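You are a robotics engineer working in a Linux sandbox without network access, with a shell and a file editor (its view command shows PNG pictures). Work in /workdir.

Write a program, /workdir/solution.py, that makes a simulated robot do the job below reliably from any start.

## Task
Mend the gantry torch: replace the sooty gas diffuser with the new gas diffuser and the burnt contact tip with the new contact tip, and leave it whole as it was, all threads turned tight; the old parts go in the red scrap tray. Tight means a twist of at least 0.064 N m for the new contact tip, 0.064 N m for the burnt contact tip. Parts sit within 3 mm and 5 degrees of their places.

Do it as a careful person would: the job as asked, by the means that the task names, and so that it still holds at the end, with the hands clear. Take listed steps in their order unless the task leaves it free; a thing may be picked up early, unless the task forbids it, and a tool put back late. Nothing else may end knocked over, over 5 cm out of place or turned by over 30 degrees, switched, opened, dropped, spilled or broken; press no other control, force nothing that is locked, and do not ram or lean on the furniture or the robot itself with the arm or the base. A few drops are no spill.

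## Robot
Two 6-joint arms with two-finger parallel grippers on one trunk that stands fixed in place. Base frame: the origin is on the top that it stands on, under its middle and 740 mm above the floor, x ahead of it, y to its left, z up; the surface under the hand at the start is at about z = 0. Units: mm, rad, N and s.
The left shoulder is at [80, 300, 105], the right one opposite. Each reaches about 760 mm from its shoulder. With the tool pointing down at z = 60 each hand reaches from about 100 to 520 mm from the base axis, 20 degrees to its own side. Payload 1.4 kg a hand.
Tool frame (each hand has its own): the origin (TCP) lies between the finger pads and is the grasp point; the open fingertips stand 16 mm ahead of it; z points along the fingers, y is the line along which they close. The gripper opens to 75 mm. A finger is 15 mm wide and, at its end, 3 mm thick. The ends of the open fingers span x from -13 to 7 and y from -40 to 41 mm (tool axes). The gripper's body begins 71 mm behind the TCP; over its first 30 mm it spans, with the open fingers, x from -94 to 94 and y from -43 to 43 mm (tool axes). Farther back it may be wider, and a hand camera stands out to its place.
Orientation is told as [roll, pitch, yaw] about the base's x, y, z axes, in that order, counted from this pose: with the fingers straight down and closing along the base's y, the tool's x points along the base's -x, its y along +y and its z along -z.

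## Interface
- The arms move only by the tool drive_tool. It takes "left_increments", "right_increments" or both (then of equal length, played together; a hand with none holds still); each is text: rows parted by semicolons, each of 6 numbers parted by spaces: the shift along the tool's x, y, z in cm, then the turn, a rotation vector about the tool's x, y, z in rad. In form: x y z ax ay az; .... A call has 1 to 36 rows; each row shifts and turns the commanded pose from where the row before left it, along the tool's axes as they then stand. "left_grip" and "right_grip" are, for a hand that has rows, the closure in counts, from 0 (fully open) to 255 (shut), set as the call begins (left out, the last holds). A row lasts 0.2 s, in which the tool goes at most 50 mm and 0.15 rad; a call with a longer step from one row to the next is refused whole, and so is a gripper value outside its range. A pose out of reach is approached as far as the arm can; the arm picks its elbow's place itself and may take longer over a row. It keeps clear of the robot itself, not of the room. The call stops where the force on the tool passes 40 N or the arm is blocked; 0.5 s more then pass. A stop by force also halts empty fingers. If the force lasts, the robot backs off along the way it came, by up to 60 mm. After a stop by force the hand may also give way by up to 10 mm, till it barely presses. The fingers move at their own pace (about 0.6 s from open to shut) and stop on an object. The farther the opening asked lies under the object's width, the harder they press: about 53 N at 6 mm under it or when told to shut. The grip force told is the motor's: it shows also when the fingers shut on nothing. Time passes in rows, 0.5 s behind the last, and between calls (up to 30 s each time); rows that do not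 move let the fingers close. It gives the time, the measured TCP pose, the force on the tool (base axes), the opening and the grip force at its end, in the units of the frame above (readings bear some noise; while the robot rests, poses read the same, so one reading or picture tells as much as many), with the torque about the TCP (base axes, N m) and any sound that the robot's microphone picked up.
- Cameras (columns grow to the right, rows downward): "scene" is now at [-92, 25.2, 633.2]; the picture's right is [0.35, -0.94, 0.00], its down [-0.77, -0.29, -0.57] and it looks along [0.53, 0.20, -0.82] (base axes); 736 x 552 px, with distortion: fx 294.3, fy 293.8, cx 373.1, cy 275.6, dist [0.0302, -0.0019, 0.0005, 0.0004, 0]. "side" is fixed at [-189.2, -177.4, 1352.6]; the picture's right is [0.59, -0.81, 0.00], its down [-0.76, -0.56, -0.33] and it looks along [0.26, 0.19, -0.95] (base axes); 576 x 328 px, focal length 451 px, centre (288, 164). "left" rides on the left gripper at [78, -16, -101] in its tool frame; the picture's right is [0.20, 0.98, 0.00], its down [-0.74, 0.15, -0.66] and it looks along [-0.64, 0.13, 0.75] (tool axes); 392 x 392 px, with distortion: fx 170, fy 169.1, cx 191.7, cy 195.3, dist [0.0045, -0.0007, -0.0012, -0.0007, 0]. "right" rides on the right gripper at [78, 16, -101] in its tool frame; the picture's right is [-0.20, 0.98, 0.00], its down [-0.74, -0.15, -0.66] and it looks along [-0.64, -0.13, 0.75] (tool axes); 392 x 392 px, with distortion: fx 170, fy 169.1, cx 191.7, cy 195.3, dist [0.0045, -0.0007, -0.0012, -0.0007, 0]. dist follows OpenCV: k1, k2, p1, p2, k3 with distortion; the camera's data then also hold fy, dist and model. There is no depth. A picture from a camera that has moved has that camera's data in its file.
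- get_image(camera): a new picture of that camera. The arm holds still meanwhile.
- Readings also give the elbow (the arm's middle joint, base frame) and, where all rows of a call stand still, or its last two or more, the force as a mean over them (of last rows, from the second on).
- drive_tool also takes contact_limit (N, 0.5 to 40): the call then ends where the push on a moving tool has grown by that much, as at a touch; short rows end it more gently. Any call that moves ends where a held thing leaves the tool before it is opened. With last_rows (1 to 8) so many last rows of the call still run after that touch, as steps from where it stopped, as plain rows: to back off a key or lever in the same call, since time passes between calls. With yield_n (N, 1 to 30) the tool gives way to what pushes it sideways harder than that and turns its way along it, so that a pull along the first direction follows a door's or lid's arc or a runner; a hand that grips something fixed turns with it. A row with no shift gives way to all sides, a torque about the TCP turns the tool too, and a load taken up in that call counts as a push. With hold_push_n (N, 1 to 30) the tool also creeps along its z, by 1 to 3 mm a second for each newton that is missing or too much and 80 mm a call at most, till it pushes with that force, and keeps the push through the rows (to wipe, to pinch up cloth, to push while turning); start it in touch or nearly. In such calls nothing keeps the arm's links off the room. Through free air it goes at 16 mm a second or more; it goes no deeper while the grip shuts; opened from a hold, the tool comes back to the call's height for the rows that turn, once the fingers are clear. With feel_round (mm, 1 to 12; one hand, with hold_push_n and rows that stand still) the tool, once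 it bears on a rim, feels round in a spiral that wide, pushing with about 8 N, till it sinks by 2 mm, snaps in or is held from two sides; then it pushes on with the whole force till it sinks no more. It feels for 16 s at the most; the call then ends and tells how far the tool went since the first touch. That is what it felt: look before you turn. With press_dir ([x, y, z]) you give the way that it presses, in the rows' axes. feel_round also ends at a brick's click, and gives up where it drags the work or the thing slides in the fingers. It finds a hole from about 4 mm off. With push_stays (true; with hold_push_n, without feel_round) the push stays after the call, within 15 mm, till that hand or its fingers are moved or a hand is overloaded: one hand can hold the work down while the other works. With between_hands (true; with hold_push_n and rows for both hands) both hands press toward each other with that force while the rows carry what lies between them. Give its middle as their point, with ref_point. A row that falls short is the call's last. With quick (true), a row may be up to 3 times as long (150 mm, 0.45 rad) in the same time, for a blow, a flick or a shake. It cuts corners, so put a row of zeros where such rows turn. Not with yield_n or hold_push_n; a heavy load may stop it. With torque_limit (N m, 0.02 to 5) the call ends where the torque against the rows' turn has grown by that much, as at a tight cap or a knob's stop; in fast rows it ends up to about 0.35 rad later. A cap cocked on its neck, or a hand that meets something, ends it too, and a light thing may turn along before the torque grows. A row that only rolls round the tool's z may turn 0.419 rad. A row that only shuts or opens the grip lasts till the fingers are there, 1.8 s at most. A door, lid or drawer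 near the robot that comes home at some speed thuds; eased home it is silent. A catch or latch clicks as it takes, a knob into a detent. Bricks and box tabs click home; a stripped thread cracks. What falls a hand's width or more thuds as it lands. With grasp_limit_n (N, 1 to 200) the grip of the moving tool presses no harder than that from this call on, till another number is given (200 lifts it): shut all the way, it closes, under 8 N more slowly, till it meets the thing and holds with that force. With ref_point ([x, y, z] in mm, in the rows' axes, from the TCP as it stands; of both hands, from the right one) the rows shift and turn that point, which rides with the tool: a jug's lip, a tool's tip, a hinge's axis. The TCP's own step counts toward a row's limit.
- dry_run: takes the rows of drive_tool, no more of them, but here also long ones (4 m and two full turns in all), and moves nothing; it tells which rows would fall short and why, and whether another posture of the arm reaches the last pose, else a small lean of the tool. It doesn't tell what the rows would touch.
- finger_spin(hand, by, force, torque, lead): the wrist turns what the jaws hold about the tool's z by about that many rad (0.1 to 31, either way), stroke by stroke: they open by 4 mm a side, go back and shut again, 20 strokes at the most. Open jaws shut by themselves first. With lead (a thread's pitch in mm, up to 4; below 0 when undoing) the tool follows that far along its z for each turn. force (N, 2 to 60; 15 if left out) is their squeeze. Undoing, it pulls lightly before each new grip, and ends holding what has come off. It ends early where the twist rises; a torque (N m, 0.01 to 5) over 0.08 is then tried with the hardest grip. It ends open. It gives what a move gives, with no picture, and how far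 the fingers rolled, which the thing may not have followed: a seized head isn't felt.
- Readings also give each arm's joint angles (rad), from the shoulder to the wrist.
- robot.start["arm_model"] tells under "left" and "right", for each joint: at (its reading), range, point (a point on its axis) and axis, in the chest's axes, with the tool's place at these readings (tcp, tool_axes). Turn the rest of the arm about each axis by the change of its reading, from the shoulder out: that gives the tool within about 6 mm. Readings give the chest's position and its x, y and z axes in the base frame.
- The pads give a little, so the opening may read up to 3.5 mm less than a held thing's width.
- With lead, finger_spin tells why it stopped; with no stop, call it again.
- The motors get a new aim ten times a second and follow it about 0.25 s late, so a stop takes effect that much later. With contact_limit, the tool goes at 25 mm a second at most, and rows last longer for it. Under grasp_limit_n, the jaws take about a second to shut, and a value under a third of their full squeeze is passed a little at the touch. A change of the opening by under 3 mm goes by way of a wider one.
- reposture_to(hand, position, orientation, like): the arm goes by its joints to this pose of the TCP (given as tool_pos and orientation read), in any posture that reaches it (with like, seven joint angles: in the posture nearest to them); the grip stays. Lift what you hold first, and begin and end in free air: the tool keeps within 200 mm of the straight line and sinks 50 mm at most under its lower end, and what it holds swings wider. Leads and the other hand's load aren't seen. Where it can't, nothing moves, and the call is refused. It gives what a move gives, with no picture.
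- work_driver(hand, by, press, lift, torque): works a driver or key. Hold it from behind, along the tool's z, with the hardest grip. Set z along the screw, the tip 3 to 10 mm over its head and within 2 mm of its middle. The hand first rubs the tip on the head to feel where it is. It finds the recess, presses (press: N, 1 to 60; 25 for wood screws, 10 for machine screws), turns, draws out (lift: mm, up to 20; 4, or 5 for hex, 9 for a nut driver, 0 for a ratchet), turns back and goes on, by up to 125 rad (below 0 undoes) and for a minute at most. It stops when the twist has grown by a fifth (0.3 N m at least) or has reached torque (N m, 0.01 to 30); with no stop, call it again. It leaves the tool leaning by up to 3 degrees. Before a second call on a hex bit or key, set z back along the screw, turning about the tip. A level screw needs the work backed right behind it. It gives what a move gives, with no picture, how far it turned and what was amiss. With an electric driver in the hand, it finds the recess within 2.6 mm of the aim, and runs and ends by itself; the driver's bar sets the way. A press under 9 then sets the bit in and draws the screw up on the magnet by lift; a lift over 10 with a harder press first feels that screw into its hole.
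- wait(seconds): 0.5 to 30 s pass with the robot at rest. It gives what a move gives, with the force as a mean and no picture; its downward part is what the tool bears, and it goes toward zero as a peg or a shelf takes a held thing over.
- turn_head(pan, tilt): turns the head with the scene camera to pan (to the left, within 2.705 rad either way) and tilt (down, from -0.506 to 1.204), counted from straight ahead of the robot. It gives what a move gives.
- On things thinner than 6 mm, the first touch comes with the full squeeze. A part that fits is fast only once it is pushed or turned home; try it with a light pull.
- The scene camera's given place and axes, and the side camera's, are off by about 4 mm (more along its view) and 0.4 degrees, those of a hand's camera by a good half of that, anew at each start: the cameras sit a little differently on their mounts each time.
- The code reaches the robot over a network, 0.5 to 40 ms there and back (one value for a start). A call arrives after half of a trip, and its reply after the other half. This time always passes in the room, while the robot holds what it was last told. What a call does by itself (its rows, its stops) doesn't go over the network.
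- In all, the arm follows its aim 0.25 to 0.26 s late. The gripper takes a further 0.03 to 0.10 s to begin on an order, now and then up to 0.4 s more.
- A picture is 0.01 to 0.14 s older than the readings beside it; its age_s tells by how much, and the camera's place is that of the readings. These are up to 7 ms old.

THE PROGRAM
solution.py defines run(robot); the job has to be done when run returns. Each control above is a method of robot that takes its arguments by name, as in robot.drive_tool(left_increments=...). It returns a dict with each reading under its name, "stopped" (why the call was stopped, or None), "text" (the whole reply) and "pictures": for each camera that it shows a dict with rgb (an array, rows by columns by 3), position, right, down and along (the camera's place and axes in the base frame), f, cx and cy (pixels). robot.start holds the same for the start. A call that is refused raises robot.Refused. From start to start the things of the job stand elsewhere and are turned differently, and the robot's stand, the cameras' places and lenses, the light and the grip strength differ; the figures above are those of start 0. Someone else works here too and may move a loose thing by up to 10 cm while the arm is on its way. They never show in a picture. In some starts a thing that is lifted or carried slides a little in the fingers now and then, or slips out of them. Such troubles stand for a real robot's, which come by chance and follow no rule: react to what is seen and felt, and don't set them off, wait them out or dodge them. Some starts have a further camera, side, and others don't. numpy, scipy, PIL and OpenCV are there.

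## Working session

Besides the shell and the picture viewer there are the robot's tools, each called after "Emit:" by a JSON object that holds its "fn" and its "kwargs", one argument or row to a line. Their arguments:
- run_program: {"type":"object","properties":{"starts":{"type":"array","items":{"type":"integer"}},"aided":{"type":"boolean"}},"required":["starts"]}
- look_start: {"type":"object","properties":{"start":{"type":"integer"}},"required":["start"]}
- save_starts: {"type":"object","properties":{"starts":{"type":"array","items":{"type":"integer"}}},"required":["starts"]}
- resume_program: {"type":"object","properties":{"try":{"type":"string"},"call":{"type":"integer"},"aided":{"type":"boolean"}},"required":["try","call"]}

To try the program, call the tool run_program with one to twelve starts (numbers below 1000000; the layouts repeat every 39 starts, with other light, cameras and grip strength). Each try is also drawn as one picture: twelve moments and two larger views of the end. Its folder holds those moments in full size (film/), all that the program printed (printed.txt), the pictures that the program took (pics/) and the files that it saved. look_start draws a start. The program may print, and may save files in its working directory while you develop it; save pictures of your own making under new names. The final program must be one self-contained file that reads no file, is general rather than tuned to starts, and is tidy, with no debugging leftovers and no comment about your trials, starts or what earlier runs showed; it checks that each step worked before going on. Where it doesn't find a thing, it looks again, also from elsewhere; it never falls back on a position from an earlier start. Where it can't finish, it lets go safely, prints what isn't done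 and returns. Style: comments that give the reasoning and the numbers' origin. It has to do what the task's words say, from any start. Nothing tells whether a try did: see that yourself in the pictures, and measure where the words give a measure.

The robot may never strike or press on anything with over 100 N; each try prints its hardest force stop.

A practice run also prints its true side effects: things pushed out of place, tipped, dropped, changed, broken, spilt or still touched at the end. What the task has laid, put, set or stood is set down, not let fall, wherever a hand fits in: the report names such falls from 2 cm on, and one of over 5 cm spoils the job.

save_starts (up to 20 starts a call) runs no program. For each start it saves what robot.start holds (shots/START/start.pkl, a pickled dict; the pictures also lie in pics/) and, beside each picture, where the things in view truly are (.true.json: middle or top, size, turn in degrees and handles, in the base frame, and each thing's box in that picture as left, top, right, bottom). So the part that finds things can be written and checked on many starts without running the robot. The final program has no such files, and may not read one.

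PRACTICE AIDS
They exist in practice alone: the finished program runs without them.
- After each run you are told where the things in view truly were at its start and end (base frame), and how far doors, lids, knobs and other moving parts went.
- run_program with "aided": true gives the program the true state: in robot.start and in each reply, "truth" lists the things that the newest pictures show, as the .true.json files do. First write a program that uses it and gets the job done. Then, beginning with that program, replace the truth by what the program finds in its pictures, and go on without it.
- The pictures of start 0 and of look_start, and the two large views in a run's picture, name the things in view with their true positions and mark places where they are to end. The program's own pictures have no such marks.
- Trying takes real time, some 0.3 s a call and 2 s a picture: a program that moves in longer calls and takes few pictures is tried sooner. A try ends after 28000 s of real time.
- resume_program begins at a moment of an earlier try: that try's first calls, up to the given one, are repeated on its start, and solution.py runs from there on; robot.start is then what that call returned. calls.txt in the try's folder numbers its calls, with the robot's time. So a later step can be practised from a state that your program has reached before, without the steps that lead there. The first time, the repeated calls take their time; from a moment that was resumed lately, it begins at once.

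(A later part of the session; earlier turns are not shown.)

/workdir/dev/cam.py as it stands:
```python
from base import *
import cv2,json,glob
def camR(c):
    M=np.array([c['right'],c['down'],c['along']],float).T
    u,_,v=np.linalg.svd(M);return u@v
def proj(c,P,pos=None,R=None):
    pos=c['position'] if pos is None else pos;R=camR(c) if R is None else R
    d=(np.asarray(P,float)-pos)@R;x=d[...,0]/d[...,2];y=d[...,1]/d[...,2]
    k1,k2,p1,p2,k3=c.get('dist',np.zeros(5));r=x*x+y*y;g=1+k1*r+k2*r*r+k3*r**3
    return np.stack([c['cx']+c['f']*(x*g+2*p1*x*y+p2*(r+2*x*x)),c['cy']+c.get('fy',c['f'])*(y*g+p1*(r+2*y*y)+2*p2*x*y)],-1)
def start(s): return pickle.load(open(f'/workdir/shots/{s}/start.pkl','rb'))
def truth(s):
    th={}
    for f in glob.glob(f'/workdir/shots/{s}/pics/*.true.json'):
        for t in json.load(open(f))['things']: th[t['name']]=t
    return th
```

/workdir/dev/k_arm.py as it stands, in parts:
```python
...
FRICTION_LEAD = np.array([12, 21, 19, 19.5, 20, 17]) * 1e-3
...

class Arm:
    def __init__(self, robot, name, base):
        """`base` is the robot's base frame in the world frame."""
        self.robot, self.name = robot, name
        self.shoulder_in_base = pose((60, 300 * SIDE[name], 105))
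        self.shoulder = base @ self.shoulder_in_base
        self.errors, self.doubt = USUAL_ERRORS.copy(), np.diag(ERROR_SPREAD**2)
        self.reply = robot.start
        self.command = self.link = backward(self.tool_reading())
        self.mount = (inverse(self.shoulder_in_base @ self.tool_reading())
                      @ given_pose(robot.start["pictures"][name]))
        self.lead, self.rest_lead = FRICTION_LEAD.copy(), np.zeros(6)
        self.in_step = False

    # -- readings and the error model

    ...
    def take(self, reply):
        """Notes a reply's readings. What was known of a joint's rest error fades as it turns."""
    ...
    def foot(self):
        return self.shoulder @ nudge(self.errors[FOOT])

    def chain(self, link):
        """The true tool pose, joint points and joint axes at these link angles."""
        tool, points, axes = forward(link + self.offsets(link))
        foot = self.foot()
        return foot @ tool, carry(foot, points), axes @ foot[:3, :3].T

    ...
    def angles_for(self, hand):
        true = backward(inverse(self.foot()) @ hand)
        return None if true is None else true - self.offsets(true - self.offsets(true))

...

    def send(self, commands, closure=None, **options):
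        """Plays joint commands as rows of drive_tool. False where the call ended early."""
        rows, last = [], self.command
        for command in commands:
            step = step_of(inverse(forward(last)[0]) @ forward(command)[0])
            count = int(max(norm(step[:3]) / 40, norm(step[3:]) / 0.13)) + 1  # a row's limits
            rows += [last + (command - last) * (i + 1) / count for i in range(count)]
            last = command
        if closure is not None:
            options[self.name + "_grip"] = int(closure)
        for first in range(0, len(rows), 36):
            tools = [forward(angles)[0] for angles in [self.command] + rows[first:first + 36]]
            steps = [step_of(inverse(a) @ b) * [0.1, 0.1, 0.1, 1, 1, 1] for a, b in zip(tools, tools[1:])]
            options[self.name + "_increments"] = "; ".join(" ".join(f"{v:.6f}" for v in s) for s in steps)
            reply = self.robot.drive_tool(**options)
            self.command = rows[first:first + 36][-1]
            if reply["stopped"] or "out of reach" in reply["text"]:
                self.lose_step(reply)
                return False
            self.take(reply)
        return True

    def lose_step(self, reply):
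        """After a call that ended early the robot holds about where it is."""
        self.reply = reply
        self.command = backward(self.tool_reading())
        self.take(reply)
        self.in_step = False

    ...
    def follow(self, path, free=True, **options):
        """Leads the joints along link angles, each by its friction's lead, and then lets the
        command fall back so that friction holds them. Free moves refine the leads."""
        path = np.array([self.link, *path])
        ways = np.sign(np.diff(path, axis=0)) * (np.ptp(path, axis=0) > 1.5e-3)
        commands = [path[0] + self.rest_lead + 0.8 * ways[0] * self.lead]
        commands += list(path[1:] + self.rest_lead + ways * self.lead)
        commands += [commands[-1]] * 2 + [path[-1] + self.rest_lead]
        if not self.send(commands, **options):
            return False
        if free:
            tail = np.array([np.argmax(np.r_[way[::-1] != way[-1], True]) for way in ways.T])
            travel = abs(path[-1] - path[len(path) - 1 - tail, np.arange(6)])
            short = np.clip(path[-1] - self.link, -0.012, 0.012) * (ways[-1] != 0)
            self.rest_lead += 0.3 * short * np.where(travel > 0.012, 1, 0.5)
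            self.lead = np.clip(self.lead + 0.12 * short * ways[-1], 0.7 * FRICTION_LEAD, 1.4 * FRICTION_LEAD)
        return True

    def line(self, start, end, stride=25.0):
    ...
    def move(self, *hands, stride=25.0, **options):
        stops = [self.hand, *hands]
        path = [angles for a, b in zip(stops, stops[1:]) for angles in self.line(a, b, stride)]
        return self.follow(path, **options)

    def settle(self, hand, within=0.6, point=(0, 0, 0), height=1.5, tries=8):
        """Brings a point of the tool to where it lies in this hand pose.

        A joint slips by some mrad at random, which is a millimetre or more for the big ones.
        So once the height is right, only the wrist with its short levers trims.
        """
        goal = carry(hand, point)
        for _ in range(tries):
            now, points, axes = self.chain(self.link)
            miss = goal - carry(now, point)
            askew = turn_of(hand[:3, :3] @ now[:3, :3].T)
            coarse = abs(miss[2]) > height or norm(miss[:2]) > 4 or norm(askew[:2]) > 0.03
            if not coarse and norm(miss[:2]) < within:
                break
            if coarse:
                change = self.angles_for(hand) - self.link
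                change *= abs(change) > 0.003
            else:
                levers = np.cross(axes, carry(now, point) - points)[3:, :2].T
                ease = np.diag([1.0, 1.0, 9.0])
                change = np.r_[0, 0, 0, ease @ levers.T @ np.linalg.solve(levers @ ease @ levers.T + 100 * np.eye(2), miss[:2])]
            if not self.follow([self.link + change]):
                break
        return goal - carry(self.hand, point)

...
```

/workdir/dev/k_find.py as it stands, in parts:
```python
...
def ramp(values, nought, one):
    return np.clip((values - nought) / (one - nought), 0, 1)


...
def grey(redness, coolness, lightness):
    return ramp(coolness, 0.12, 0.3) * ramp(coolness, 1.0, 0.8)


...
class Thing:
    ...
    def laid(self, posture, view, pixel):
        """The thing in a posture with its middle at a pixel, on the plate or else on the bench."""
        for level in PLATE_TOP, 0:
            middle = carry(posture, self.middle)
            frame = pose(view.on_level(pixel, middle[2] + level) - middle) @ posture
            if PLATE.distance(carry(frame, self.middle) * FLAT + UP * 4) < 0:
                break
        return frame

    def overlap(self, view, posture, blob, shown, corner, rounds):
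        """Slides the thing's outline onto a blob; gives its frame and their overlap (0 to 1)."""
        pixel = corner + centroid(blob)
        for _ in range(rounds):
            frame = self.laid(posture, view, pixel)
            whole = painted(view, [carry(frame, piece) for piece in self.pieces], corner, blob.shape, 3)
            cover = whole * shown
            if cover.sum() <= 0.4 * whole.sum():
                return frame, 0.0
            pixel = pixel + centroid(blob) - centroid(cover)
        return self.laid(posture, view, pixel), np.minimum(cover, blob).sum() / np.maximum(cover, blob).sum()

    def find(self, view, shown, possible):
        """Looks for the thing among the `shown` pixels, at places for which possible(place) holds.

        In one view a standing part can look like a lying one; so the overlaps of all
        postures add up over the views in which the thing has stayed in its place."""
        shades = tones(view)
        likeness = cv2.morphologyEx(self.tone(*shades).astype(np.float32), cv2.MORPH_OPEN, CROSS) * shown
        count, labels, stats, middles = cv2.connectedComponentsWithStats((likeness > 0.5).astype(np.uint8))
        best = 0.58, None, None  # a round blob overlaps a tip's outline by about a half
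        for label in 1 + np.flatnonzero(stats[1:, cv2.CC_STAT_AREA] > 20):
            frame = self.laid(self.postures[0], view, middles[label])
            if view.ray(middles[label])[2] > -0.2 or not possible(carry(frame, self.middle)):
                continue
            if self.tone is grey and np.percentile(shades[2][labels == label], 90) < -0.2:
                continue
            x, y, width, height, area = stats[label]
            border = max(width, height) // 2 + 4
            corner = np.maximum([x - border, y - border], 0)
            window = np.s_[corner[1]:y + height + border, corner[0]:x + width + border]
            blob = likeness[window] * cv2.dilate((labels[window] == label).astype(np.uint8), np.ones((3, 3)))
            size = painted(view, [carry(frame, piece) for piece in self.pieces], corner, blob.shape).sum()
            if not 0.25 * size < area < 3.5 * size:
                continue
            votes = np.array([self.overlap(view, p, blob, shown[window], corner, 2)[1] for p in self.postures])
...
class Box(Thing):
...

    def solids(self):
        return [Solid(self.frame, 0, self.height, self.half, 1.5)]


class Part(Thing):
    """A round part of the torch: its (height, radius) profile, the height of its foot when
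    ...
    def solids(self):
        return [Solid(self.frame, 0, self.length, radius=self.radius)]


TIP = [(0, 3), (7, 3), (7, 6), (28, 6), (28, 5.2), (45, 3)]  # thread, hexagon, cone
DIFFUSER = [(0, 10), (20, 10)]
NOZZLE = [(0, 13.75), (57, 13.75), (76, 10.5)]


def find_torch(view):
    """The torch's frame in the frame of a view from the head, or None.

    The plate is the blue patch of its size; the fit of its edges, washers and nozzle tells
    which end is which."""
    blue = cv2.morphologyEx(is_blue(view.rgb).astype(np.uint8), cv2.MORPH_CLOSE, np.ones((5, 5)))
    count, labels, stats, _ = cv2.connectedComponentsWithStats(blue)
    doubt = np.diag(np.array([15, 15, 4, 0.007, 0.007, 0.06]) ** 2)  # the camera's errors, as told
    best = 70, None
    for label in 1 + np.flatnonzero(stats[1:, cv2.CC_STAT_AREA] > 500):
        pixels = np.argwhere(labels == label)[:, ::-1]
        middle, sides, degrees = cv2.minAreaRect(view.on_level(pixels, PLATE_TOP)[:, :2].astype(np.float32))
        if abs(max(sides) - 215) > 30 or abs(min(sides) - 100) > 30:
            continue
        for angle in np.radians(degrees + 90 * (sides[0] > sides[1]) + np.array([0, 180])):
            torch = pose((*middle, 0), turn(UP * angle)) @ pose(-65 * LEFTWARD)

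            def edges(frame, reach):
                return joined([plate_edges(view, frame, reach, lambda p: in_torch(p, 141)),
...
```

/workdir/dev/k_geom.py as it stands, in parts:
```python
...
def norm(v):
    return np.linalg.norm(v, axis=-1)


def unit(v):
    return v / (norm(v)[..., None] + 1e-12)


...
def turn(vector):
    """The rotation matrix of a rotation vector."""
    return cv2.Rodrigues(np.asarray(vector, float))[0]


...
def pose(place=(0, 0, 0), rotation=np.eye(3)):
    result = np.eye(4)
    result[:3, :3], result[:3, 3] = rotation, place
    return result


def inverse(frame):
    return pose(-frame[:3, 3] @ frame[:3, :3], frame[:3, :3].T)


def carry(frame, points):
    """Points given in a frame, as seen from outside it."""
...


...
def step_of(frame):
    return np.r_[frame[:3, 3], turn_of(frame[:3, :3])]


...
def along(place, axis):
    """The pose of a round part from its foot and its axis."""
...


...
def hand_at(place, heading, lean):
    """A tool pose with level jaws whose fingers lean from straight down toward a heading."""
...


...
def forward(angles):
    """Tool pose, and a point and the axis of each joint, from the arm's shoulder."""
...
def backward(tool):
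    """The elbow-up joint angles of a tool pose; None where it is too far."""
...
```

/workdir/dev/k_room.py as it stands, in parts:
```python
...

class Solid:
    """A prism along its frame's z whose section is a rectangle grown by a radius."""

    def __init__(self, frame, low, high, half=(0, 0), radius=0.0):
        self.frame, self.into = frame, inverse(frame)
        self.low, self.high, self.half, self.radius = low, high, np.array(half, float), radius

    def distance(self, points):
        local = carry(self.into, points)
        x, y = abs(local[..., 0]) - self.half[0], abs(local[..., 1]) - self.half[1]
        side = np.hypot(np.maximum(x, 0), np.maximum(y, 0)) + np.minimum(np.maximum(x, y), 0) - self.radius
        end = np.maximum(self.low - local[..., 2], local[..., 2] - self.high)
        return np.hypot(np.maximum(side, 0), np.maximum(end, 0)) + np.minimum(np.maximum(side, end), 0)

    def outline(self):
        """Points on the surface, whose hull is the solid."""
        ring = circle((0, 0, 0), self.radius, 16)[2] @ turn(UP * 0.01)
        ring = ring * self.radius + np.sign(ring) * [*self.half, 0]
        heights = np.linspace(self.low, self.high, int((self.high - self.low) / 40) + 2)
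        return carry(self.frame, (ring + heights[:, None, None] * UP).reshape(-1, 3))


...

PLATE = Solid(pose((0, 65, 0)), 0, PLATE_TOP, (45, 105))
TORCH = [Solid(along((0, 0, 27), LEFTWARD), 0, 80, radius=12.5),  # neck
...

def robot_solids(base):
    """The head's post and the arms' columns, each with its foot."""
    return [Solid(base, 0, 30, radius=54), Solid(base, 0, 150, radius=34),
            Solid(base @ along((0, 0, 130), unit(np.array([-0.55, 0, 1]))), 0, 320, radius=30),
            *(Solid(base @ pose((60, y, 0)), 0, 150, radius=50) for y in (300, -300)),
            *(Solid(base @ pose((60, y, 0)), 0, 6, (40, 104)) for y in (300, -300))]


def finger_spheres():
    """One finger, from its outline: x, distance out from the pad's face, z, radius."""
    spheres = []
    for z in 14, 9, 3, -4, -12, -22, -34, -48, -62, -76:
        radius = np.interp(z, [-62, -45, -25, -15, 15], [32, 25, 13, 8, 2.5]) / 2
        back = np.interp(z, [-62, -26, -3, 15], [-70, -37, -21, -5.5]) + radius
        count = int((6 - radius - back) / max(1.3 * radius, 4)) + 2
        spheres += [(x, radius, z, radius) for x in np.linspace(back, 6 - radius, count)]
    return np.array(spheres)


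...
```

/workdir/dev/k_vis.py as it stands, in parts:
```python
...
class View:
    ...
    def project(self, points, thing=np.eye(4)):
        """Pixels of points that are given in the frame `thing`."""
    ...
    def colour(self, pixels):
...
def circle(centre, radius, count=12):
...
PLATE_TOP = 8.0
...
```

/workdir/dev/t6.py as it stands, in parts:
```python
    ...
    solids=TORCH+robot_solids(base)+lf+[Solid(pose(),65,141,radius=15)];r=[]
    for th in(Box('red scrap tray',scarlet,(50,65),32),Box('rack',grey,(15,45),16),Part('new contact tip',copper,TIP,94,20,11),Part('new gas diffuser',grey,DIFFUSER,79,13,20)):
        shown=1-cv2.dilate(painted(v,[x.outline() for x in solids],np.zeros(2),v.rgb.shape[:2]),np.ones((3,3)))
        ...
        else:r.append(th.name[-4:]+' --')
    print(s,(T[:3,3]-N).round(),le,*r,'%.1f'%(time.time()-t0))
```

View /workdir/pics/s.png

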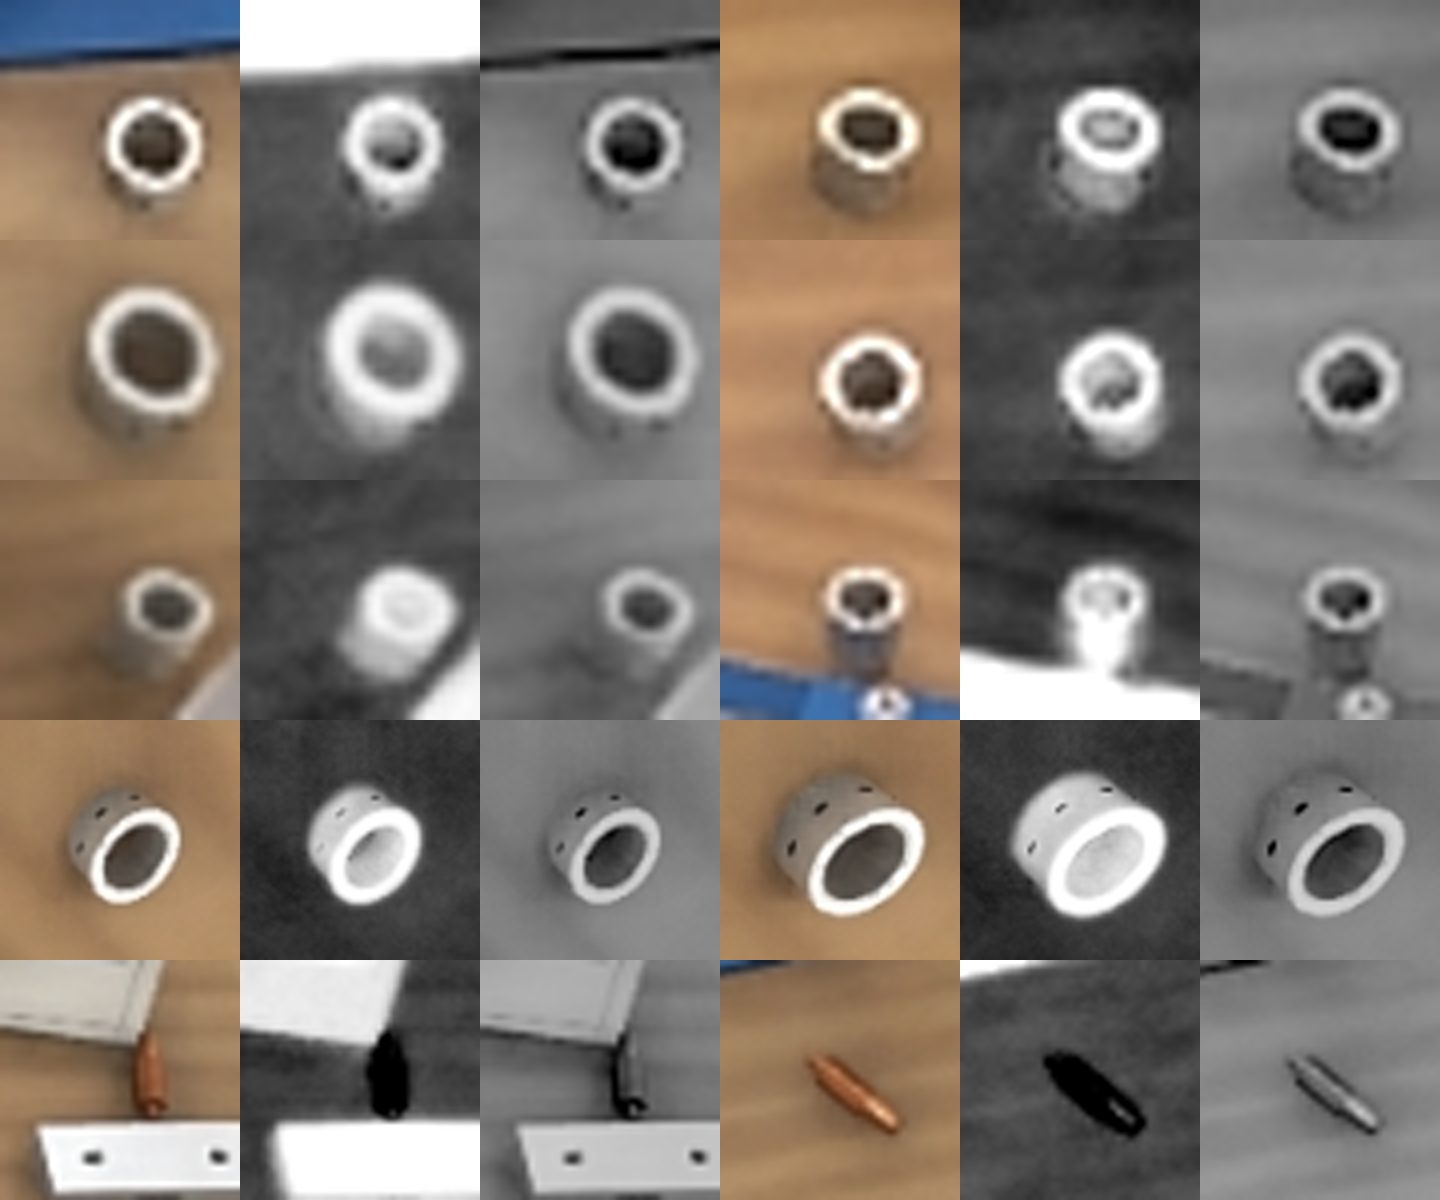

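```bash
cd /workdir/dev; python3 - <<'E'
s=open('k_room.py').read()
a=s.index('class Solid');b=s.index('PLATE = Solid')
s=s[:a]+'''class Solid:
    """A prism along its frame's z whose section is a rectangle grown by a radius.
    `berth` is how far the hand would like to stay from it."""

    def __init__(self, frame, low, high, half=(0, 0), radius=0.0, berth=12.0):
        self.frame, self.low, self.high = frame, low, high
        self.half, self.radius, self.berth = np.array(half, float), radius, berth

    def outline(self):
        """Points on the surface, whose hull is the solid."""
        ring = circle((0, 0, 0), 1, 16)[0] @ turn(UP * 0.01)
        ring = ring * self.radius + np.sign(ring) * [*self.half, 0]
        heights = np.linspace(self.low, self.high, int((self.high - self.low) / 40) + 2)
        return carry(self.frame, (ring + heights[:, None, None] * UP).reshape(-1, 3))


'''+s[b:]
s=s.replace("PLATE = Solid(pose((0, 65, 0)), 0, PLATE_TOP, (45, 105))","BENCH = Solid(pose(), -50, 0, (2000, 2000), berth=0)\nPLATE = Solid(pose((0, 65, 0)), 0, PLATE_TOP, (45, 105), berth=2)")
a=s.index('def robot_solids');b=s.index('def finger_spheres')
s=s[:a]+'''def robot_solids(base):
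    """The head's post and the arms' columns, each with its foot. The robot itself refuses
    to bring a hand within some 30 mm of them."""
    return [Solid(base, 0, 30, radius=54, berth=20), Solid(base, 0, 150, radius=34, berth=35),
            Solid(base @ along((0, 0, 130), unit(np.array([-0.55, 0, 1]))), 0, 320, radius=30, berth=35),
            *(Solid(base @ pose((60, y, 0)), 0, 150, radius=52, berth=35) for y in (300, -300)),
            *(Solid(base @ pose((60, y, 0)), 0, 6, (40, 104), berth=4) for y in (300, -300))]


def arm_solids(arm):
    """Upper arm, forearm and hand of an arm at rest."""
    hand, points, _ = arm.chain(arm.link)
    limbs = [Solid(along(a, unit(b - a)), -30, norm(b - a) + 30, radius=48, berth=35)
             for a, b in zip(points[1:3], points[2:4])]
    return limbs + [Solid(hand, -260, 16, (80, 50), 22, berth=35)]


'''+s[b:]
s+='''

# The joints' ranges, less what friction makes the command lead; the elbow stays a little bent.
LOWEST = np.array([-2.4, -1.4, 0.55, -1.46, -1.44, -1.99])
HIGHEST = np.array([2.4, 1.9, 2.9, 1.47, 1.44, 1.99])
# Out of the head camera's view of the bench and of the other arm's way, yet inside the
# bench's edge, where a wall may stand.
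PARKED = {name: backward(hand_at(turn(UP * 0.6 * side) @ [195, 0, 110], 0.6 * side, 0.3))
          for name, side in SIDE.items()}


class Room:
    """The solids round an arm, for judging its postures and finding ways between them."""

    def __init__(self, arm, solids):
        self.arm = arm
        self.into = np.array([inverse(solid.frame) for solid in solids])
        self.sizes = np.array([[*s.half, s.radius, s.low, s.high] for s in solids]).T[..., None]
        self.berth = np.array([solid.berth for solid in solids])

    def gaps(self, spheres):
        """Each solid's distance from the nearest of some spheres (x, y, z, radius)."""
        x, y, z = np.moveaxis(self.into[:, :3, :3] @ spheres[:, :3].T + self.into[:, :3, 3:], 1, 0)
        half_x, half_y, radius, low, high = self.sizes
        x, y, end = abs(x) - half_x, abs(y) - half_y, np.maximum(low - z, z - high)
        side = np.hypot(np.maximum(x, 0), np.maximum(y, 0)) + np.minimum(np.maximum(x, y), 0) - radius
        distance = np.hypot(np.maximum(side, 0), np.maximum(end, 0)) + np.minimum(np.maximum(side, end), 0)
        return (distance - spheres[:, 3]).min(1)

    def gaps_at(self, link, spheres):
        """The same for the arm in a posture, with spheres that are given in its tool frame."""
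        hand, points, _ = self.arm.chain(link)
        limbs = np.c_[[points[2], (points[2] + points[3]) / 2, points[3]], [55, 45, 45]]
        return self.gaps(np.vstack([np.c_[carry(hand, spheres[:, :3]), spheres[:, 3]], limbs]))

    def cost(self, hand, spheres, margin=0.0):
        """How awkward a hand pose is: near solids, near the wrist's limits or far stretched."""
        link = self.arm.angles_for(hand)
        if link is None or (link < LOWEST).any() or (link > HIGHEST).any():
            return np.inf
        gaps = self.gaps_at(link, spheres) - margin
        if gaps.min() < -0.5:
            return np.inf
        return (np.sum(np.maximum(self.berth - gaps, 0) ** 2 / (self.berth + 1)) + link[4] ** 2
                + 0.5 * link[5] ** 2 + 15 * max(link[3] - 1.38, 0) + 8 * max(1.2 - link[2], 0) ** 2)

    def aloft(self, link, radius):
        """A posture with the same swing and roll that has the hand well above the torch."""
        high = backward(hand_at((radius, 0, 130), 0, 0.45))
        return np.array([link[0], *high[1:5], link[5]])

    def route(self, goal, spheres, margin=0.0):
        """Link angles from the present posture to another: straight if there is room, else aloft."""
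        start = self.arm.link
        ends = np.minimum(self.gaps_at(start, spheres), self.gaps_at(goal, spheres))
        wanted = np.minimum(np.maximum(self.berth, 18) + margin, ends)
        stops = [[]] + [vias for radius in (250, 200, 320) for vias in (
            [self.aloft(goal, radius)], [self.aloft(start, radius)],
            [self.aloft(start, radius), self.aloft(goal, radius)])]
        best = -np.inf, None
        for vias in stops:
            corners = [start, *vias, goal]
            # 0.06 rad of the base joint is about 20 mm of the hand.
            path = np.vstack([np.linspace(a, b, int(abs(b - a).max() / 0.06) + 2)[1:]
                              for a, b in zip(corners, corners[1:])])
            gaps = np.min([self.gaps_at(link, spheres) for link in path], 0)
            if (gaps >= 0.6 * wanted - 1).all() or (gaps >= wanted - 1).all():
                return path
            if (gaps >= np.minimum(4, ends - 1)).all():
                best = max(best, ((gaps - wanted).min(), path), key=lambda entry: entry[0])
        return best[1]
'''
open('k_room.py','w').write(s)

s=open('k_arm.py').read()
s=s.replace('''class Arm:
    def __init__(self, robot, name, base):
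        """`base` is the robot's base frame in the world frame."""
''','''class Trouble(Exception):
    """A step did not go as it should."""


class Arm:
    def __init__(self, robot, name):
''').replace("self.shoulder = base @ self.shoulder_in_base","self.shoulder = self.shoulder_in_base  # in the world frame, once the torch is found")
s=s.replace("        self.in_step = False\n\n    # -- readings","        self.in_step = self.calibrated = False\n        self.load = self.held = None  # the part in the fingers, and its pose in the tool frame\n\n    # -- readings")
a=s.index('    def send(');b=s.index('    def lose_step')
s=s[:a]+'''    def rows(self, commands):
        """The arguments of drive_tool or dry_run that lead through joint commands."""
        tools = [forward(angles)[0] for angles in [self.command, *commands]]
        steps = [step_of(inverse(a) @ b) * [0.1, 0.1, 0.1, 1, 1, 1] for a, b in zip(tools, tools[1:])]
        return {self.name + "_increments": "; ".join(" ".join(f"{v:.6f}" for v in s) for s in steps)}

    def allows(self, path):
        """Whether the robot would let the arm through these postures without meeting itself."""
        picks = np.unique(np.linspace(0, len(path) - 1, 36).round().astype(int))
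        return "fall short" not in self.robot.dry_run(**self.rows([path[i] for i in picks]))["text"]

    def send(self, commands, closure=None, **options):
        """Plays joint commands as rows of drive_tool."""
        rows, last = [], self.command
        for command in commands:
            step = step_of(inverse(forward(last)[0]) @ forward(command)[0])
            count = int(max(norm(step[:3]) / 40, norm(step[3:]) / 0.13)) + 1  # a row's limits
            rows += [last + (command - last) * (i + 1) / count for i in range(count)]
            last = command
        if closure is not None:
            options[self.name + "_grip"] = int(closure)
        for first in range(0, len(rows), 36):
            reply = self.robot.drive_tool(**self.rows(rows[first:first + 36]), **options)
            self.command = rows[first:first + 36][-1]
            if reply["stopped"] or "out of reach" in reply["text"]:
                self.lose_step(reply)
                raise Trouble(f"the {self.name} arm stopped: {reply['stopped'] or 'out of reach'}")
            self.take(reply)

'''+s[b:]
s=s.replace('''        if not self.send(commands, **options):
            return False
''','''        self.send(commands, **options)
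''').replace('''1.4 * FRICTION_LEAD)
        return True
''','''1.4 * FRICTION_LEAD)
''').replace("        return self.follow(path, **options)\n","        if any(angles is None for angles in path):\n            raise Trouble(f\"a place is too far for the {self.name} arm\")\n        self.follow(path, **options)\n").replace('''            if not self.follow([self.link + change]):
                break
''','''            self.follow([self.link + change])
''')
open('k_arm.py','w').write(s)

s=open('k_find.py').read()
s=s.replace("ramp(coolness, 0.12, 0.3) * ramp(coolness, 1.0, 0.8)","ramp(coolness, 0.1, 0.26) * ramp(coolness, 1.0, 0.8)")
s=s.replace("if PLATE.distance(carry(frame, self.middle) * FLAT + UP * 4) < 0:","if (abs(carry(inverse(PLATE.frame) @ frame, self.middle)[:2]) < PLATE.half).all():")
s=s.replace('''            if self.tone is grey and np.percentile(shades[2][labels == label], 90) < -0.2:
                continue
''','')
s=s.replace('''    def solids(self):
        return [Solid(self.frame, 0, self.height, self.half, 1.5)]
''','''    def overlap(self, view, posture, blob, shown, corner, rounds):
        """Labels and holes leave gaps in a box's blob; its hull has none."""
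        hull = cv2.convexHull(np.argwhere(blob > 0.5)[:, ::-1].astype(np.int32))
        filled = cv2.fillConvexPoly(blob.copy(), hull, 1.0) * shown
        return super().overlap(view, posture, filled, shown, corner, rounds)

    def solids(self):
        return [Solid(self.frame, 0, self.height, self.half, 1.0)]


class Tray(Box):
    FLOOR = 4.0

    def solids(self):
        """Four walls of 3 mm."""
        return [Solid(self.frame @ pose(np.r_[(self.half - 1.5) * way, 0]), 0, self.height,
                      self.half * (1 - abs(way)), 2.5)
                for way in np.array([(1, 0), (-1, 0), (0, 1), (0, -1)])]

    def holds(self, place):
        return (abs(carry(inverse(self.frame), place)[:2]) < self.half).all()
''')
s=s.replace('''        return [Solid(self.frame, 0, self.length, radius=self.radius)]
''','''        return [Solid(self.frame, 0, self.length, radius=self.radius)]

    def spheres(self, frame):
        """Spheres within the part, a little slimmer since it may begin in touch with something."""
        radius = self.width / 2 - 1
        heights = np.linspace(radius + 1, self.length - radius, int(self.length / radius))
        return np.c_[carry(frame, heights[:, None] * UP), np.full(len(heights), radius)]


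class WhiteRing(Part):
    """The new diffuser. Its outline is much the same standing or lying and its wall takes on
    the wood's tint, but standing it shows a white rim round a dark bore of 14 mm."""

    def overlap(self, view, posture, blob, shown, corner, rounds):
        frame, overlap = super().overlap(view, posture, blob, shown, corner, rounds)
        if posture[2, 2] < 0.5:
            rim = np.log(view.colour(view.project(carry(frame, self.middle) + 8 * UP)).mean() + 4)
            return frame, 0.8 * overlap * (rim > np.log(np.median(view.rgb)))
        shifts = np.mgrid[-7:7.1:0.5, -7:7.1:0.5, :1].reshape(3, -1, 1).transpose(1, 2, 0)
        bore, rim, beyond = [
            np.log(view.colour(view.project(circle(self.length * UP, r, 16)[0] + shifts, frame)).mean(-1) + 4)
            for r in (5.2, 8.5, 11.8)]
        best = np.argmax((2 * rim - bore - beyond).mean(1))
        contrast = np.percentile(rim[best] - np.maximum(bore[best], beyond[best]), 30)
        return frame @ pose(shifts[best, 0]), 0.95 * ramp(contrast, -0.1, 0.25) * (overlap > 0.4)
''')
open('k_find.py','w').write(s)
s=open('t6.py').read()
s=s.replace("Box('red scrap","Tray('red scrap").replace("Part('new gas","WhiteRing('new gas").replace("le,*r","*r").replace("(T[:3,3]-N).round(),","")
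open('t6.py','w').write(s)
E
python3 t6.py
```

```text
Traceback (most recent call last):
  File "/workdir/dev/t6.py", line 17, in <module>
    if th.find(v,shown,ok):
       ~~~~~~~^^^^^^^^^^^^
  File "/workdir/dev/k_find.py", line 112, in find
    votes = np.array([self.overlap(view, p, blob, shown[window], corner, 2)[1] for p in self.postures])
                      ~~~~~~~~~~~~^^^^^^^^^^^^^^^^^^^^^^^^^^^^^^^^^^^^^^^^^
  File "/workdir/dev/k_find.py", line 180, in overlap
    rim = np.log(view.colour(view.project(carry(frame, self.middle) + 8 * UP)).mean() + 4)
                 ~~~~~~~~~~~^^^^^^^^^^^^^^^^^^^^^^^^^^^^^^^^^^^^^^^^^^^^^^^^^^
  File "/workdir/dev/k_vis.py", line 55, in colour
    return np.stack([map_coordinates(self.rgb[..., i], where, order=1, mode="nearest")
                     ~~~~~~~~~~~~~~~^^^^^^^^^^^^^^^^^^^^^^^^^^^^^^^^^^^^^^^^^^^^^^^^^^
RuntimeError: input and output rank must be > 0
```

```bash
cd /workdir/dev; python3 - <<'E'
s=open('k_find.py').read()
s=s.replace('''            rim = np.log(view.colour(view.project(carry(frame, self.middle) + 8 * UP)).mean() + 4)
            return frame, 0.8 * overlap * (rim > np.log(np.median(view.rgb)))
''','''            lit = view.colour(view.project([carry(frame, self.middle) + 8 * UP])).mean() > view.rgb[::4, ::4].mean()
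            return frame, 0.8 * overlap * lit
''')
open('k_find.py','w').write(s)
E
python3 t6.py
```

```text
0 tray 0.92 [ 3 -1] 0 rack 0.92 [  31 -219] 0  tip 0.85 [0 0] 0 user 0.95 [1 0] 0 1.2
1 tray 0.95 [3 1] 0 rack 0.91 [  30 -221] 0  tip 0.87 [-8  1] 18 user 0.95 [ 0 -1] 0 1.8
2 tray 0.95 [3 2] 0 rack 0.92 [  31 -220] 0  tip -- user 0.95 [ 1 -1] 0 1.8
3 tray 0.98 [3 1] 0 rack 0.92 [  30 -220] 0  tip 0.93 [1 0] 0 user -- 1.3
4 tray 0.96 [2 0] 0 rack 0.88 [  31 -221] 0  tip 0.65 [4 1] 22 user 0.95 [ 2 -1] 0 1.6
5 tray 0.96 [2 1] 0 rack --  tip 0.90 [ 1 -1] 0 user 0.95 [1 0] 0 1.7
6 tray 0.96 [3 1] 0 rack 0.90 [  30 -221] 44  tip 0.91 [1 0] 0 user 0.95 [ 2 -1] 0 1.4
7 tray 0.96 [2 1] 0 rack 0.93 [  31 -220] 0  tip 0.88 [1 0] 0 user 0.95 [0 0] 0 1.6
8 tray 0.96 [2 1] 0 rack 0.90 [  31 -221] 0  tip 0.86 [-3  1] 18 user 0.95 [1 0] 0 1.6
9 tray 0.96 [2 1] 0 rack 0.91 [  30 -220] 0  tip 0.90 [0 0] 0 user 0.95 [ 0 -1] 0 1.5
10 tray 0.96 [2 2] 0 rack 0.92 [  31 -220] 0  tip 0.83 [ 1 -1] 0 user 0.95 [0 0] 0 1.7
11 tray 0.69 [ 10 -14] 31 rack 0.92 [  31 -220] 0  tip 0.70 [-1 -1] 0 user 0.95 [1 1] 0 2.1
12 tray 0.96 [2 1] 0 rack 0.86 [  31 -221] 44  tip -- user 0.95 [ 1 -1] 0 2.0
13 tray 0.95 [3 2] 0 rack 0.88 [  31 -220] 0  tip 0.86 [1 0] 0 user 0.95 [1 0] 0 2.1
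14 tray 0.95 [3 2] 0 rack 0.90 [  31 -222] 0  tip 0.78 [ 0 -1] 0 user 0.95 [ 1 -1] 0 2.0
15 tray 0.96 [2 2] 0 rack 0.91 [  31 -220] 0  tip 0.93 [0 0] 0 user 0.95 [0 0] 0 1.6
16 tray 0.96 [2 0] 0 rack 0.88 [  31 -220] 0  tip 0.82 [1 0] 0 user 0.95 [1 0] 0 1.3
17 tray 0.96 [2 1] 0 rack 0.90 [  31 -221] 0  tip 0.89 [0 0] 0 user 0.95 [0 0] 0 1.4
18 tray 0.95 [2 1] 0 rack 0.91 [  31 -220] 0  tip 0.74 [0 0] 0 user 0.95 [2 0] 0 1.6
19 tray 0.96 [3 1] 0 rack 0.95 [  30 -220] 0  tip 0.81 [-1  1] 0 user 0.95 [ 1 -1] 0 1.7
20 tray 0.96 [2 1] 0 rack 0.89 [  30 -220] 0  tip 0.95 [1 0] 0 user 0.95 [1 1] 0 1.9
21 tray 0.96 [3 1] 0 rack 0.91 [  31 -220] 0  tip 0.88 [0 0] 0 user 0.95 [0 0] 0 1.6
22 tray 0.76 [ 8 -9] 42 rack 0.92 [  30 -219] 0  tip 0.82 [1 1] 0 user 0.95 [1 0] 0 1.4
23 tray -- rack 0.86 [  31 -219] 0  tip 0.90 [1 0] 0 user 0.95 [1 0] 0 2.1
24 tray 0.97 [3 1] 0 rack 0.90 [  30 -220] 0  tip 0.76 [-1  0] 0 user 0.95 [0 0] 0 1.0
25 tray 0.96 [2 1] 0 rack 0.90 [  31 -220] 44  tip 0.91 [1 0] 0 user 0.95 [ 1 -1] 0 1.5
26 tray 0.96 [3 1] 0 rack 0.86 [  31 -221] 0  tip 0.82 [0 0] 0 user 0.93 [ 0 -1] 0 1.9
27 tray 0.96 [2 2] 0 rack 0.92 [  31 -221] 0  tip 0.93 [ 1 -1] 0 user 0.95 [0 0] 0 1.5
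28 tray 0.96 [2 1] 0 rack 0.90 [  31 -220] 0  tip 0.91 [ 1 -1] 0 user 0.95 [1 0] 0 1.9
29 tray 0.65 [ 11 -21] 31 rack 0.89 [  31 -221] 0  tip 0.74 [-1  0] 0 user 0.95 [1 0] 0 1.5
30 tray 0.96 [2 1] 0 rack 0.89 [  31 -220] 0  tip 0.85 [1 0] 0 user 0.95 [ 2 -1] 0 1.7
31 tray 0.94 [4 0] 0 rack 0.88 [  31 -221] 0  tip 0.75 [0 0] 0 user 0.95 [0 0] 0 1.8
32 tray 0.95 [3 2] 0 rack 0.89 [  31 -221] 0  tip 0.74 [0 0] 0 user 0.95 [ 0 -1] 0 1.8
33 tray 0.91 [3 0] 0 rack 0.91 [  31 -220] 0  tip 0.77 [0 0] 0 user 0.95 [ 1 -1] 0 1.8
34 tray 0.96 [2 1] 0 rack 0.92 [  30 -220] 0  tip 0.77 [-1 -1] 0 user 0.95 [-1  0] 0 1.7
35 tray 0.96 [2 1] 0 rack 0.92 [  30 -220] 0  tip -- user 0.95 [1 0] 0 1.4
36 tray 0.95 [3 1] 0 rack 0.90 [  30 -221] 0  tip 0.87 [ 1 -1] 0 user 0.95 [1 1] 0 2.3
37 tray 0.96 [2 2] 0 rack 0.90 [  31 -221] 0  tip 0.91 [0 0] 0 user 0.83 [0 0] 0 1.7
38 tray 0.82 [ 20 -11] 30 rack 0.90 [  31 -221] 0  tip 0.75 [182 326] 28 user 0.95 [0 0] 0 2.8
```

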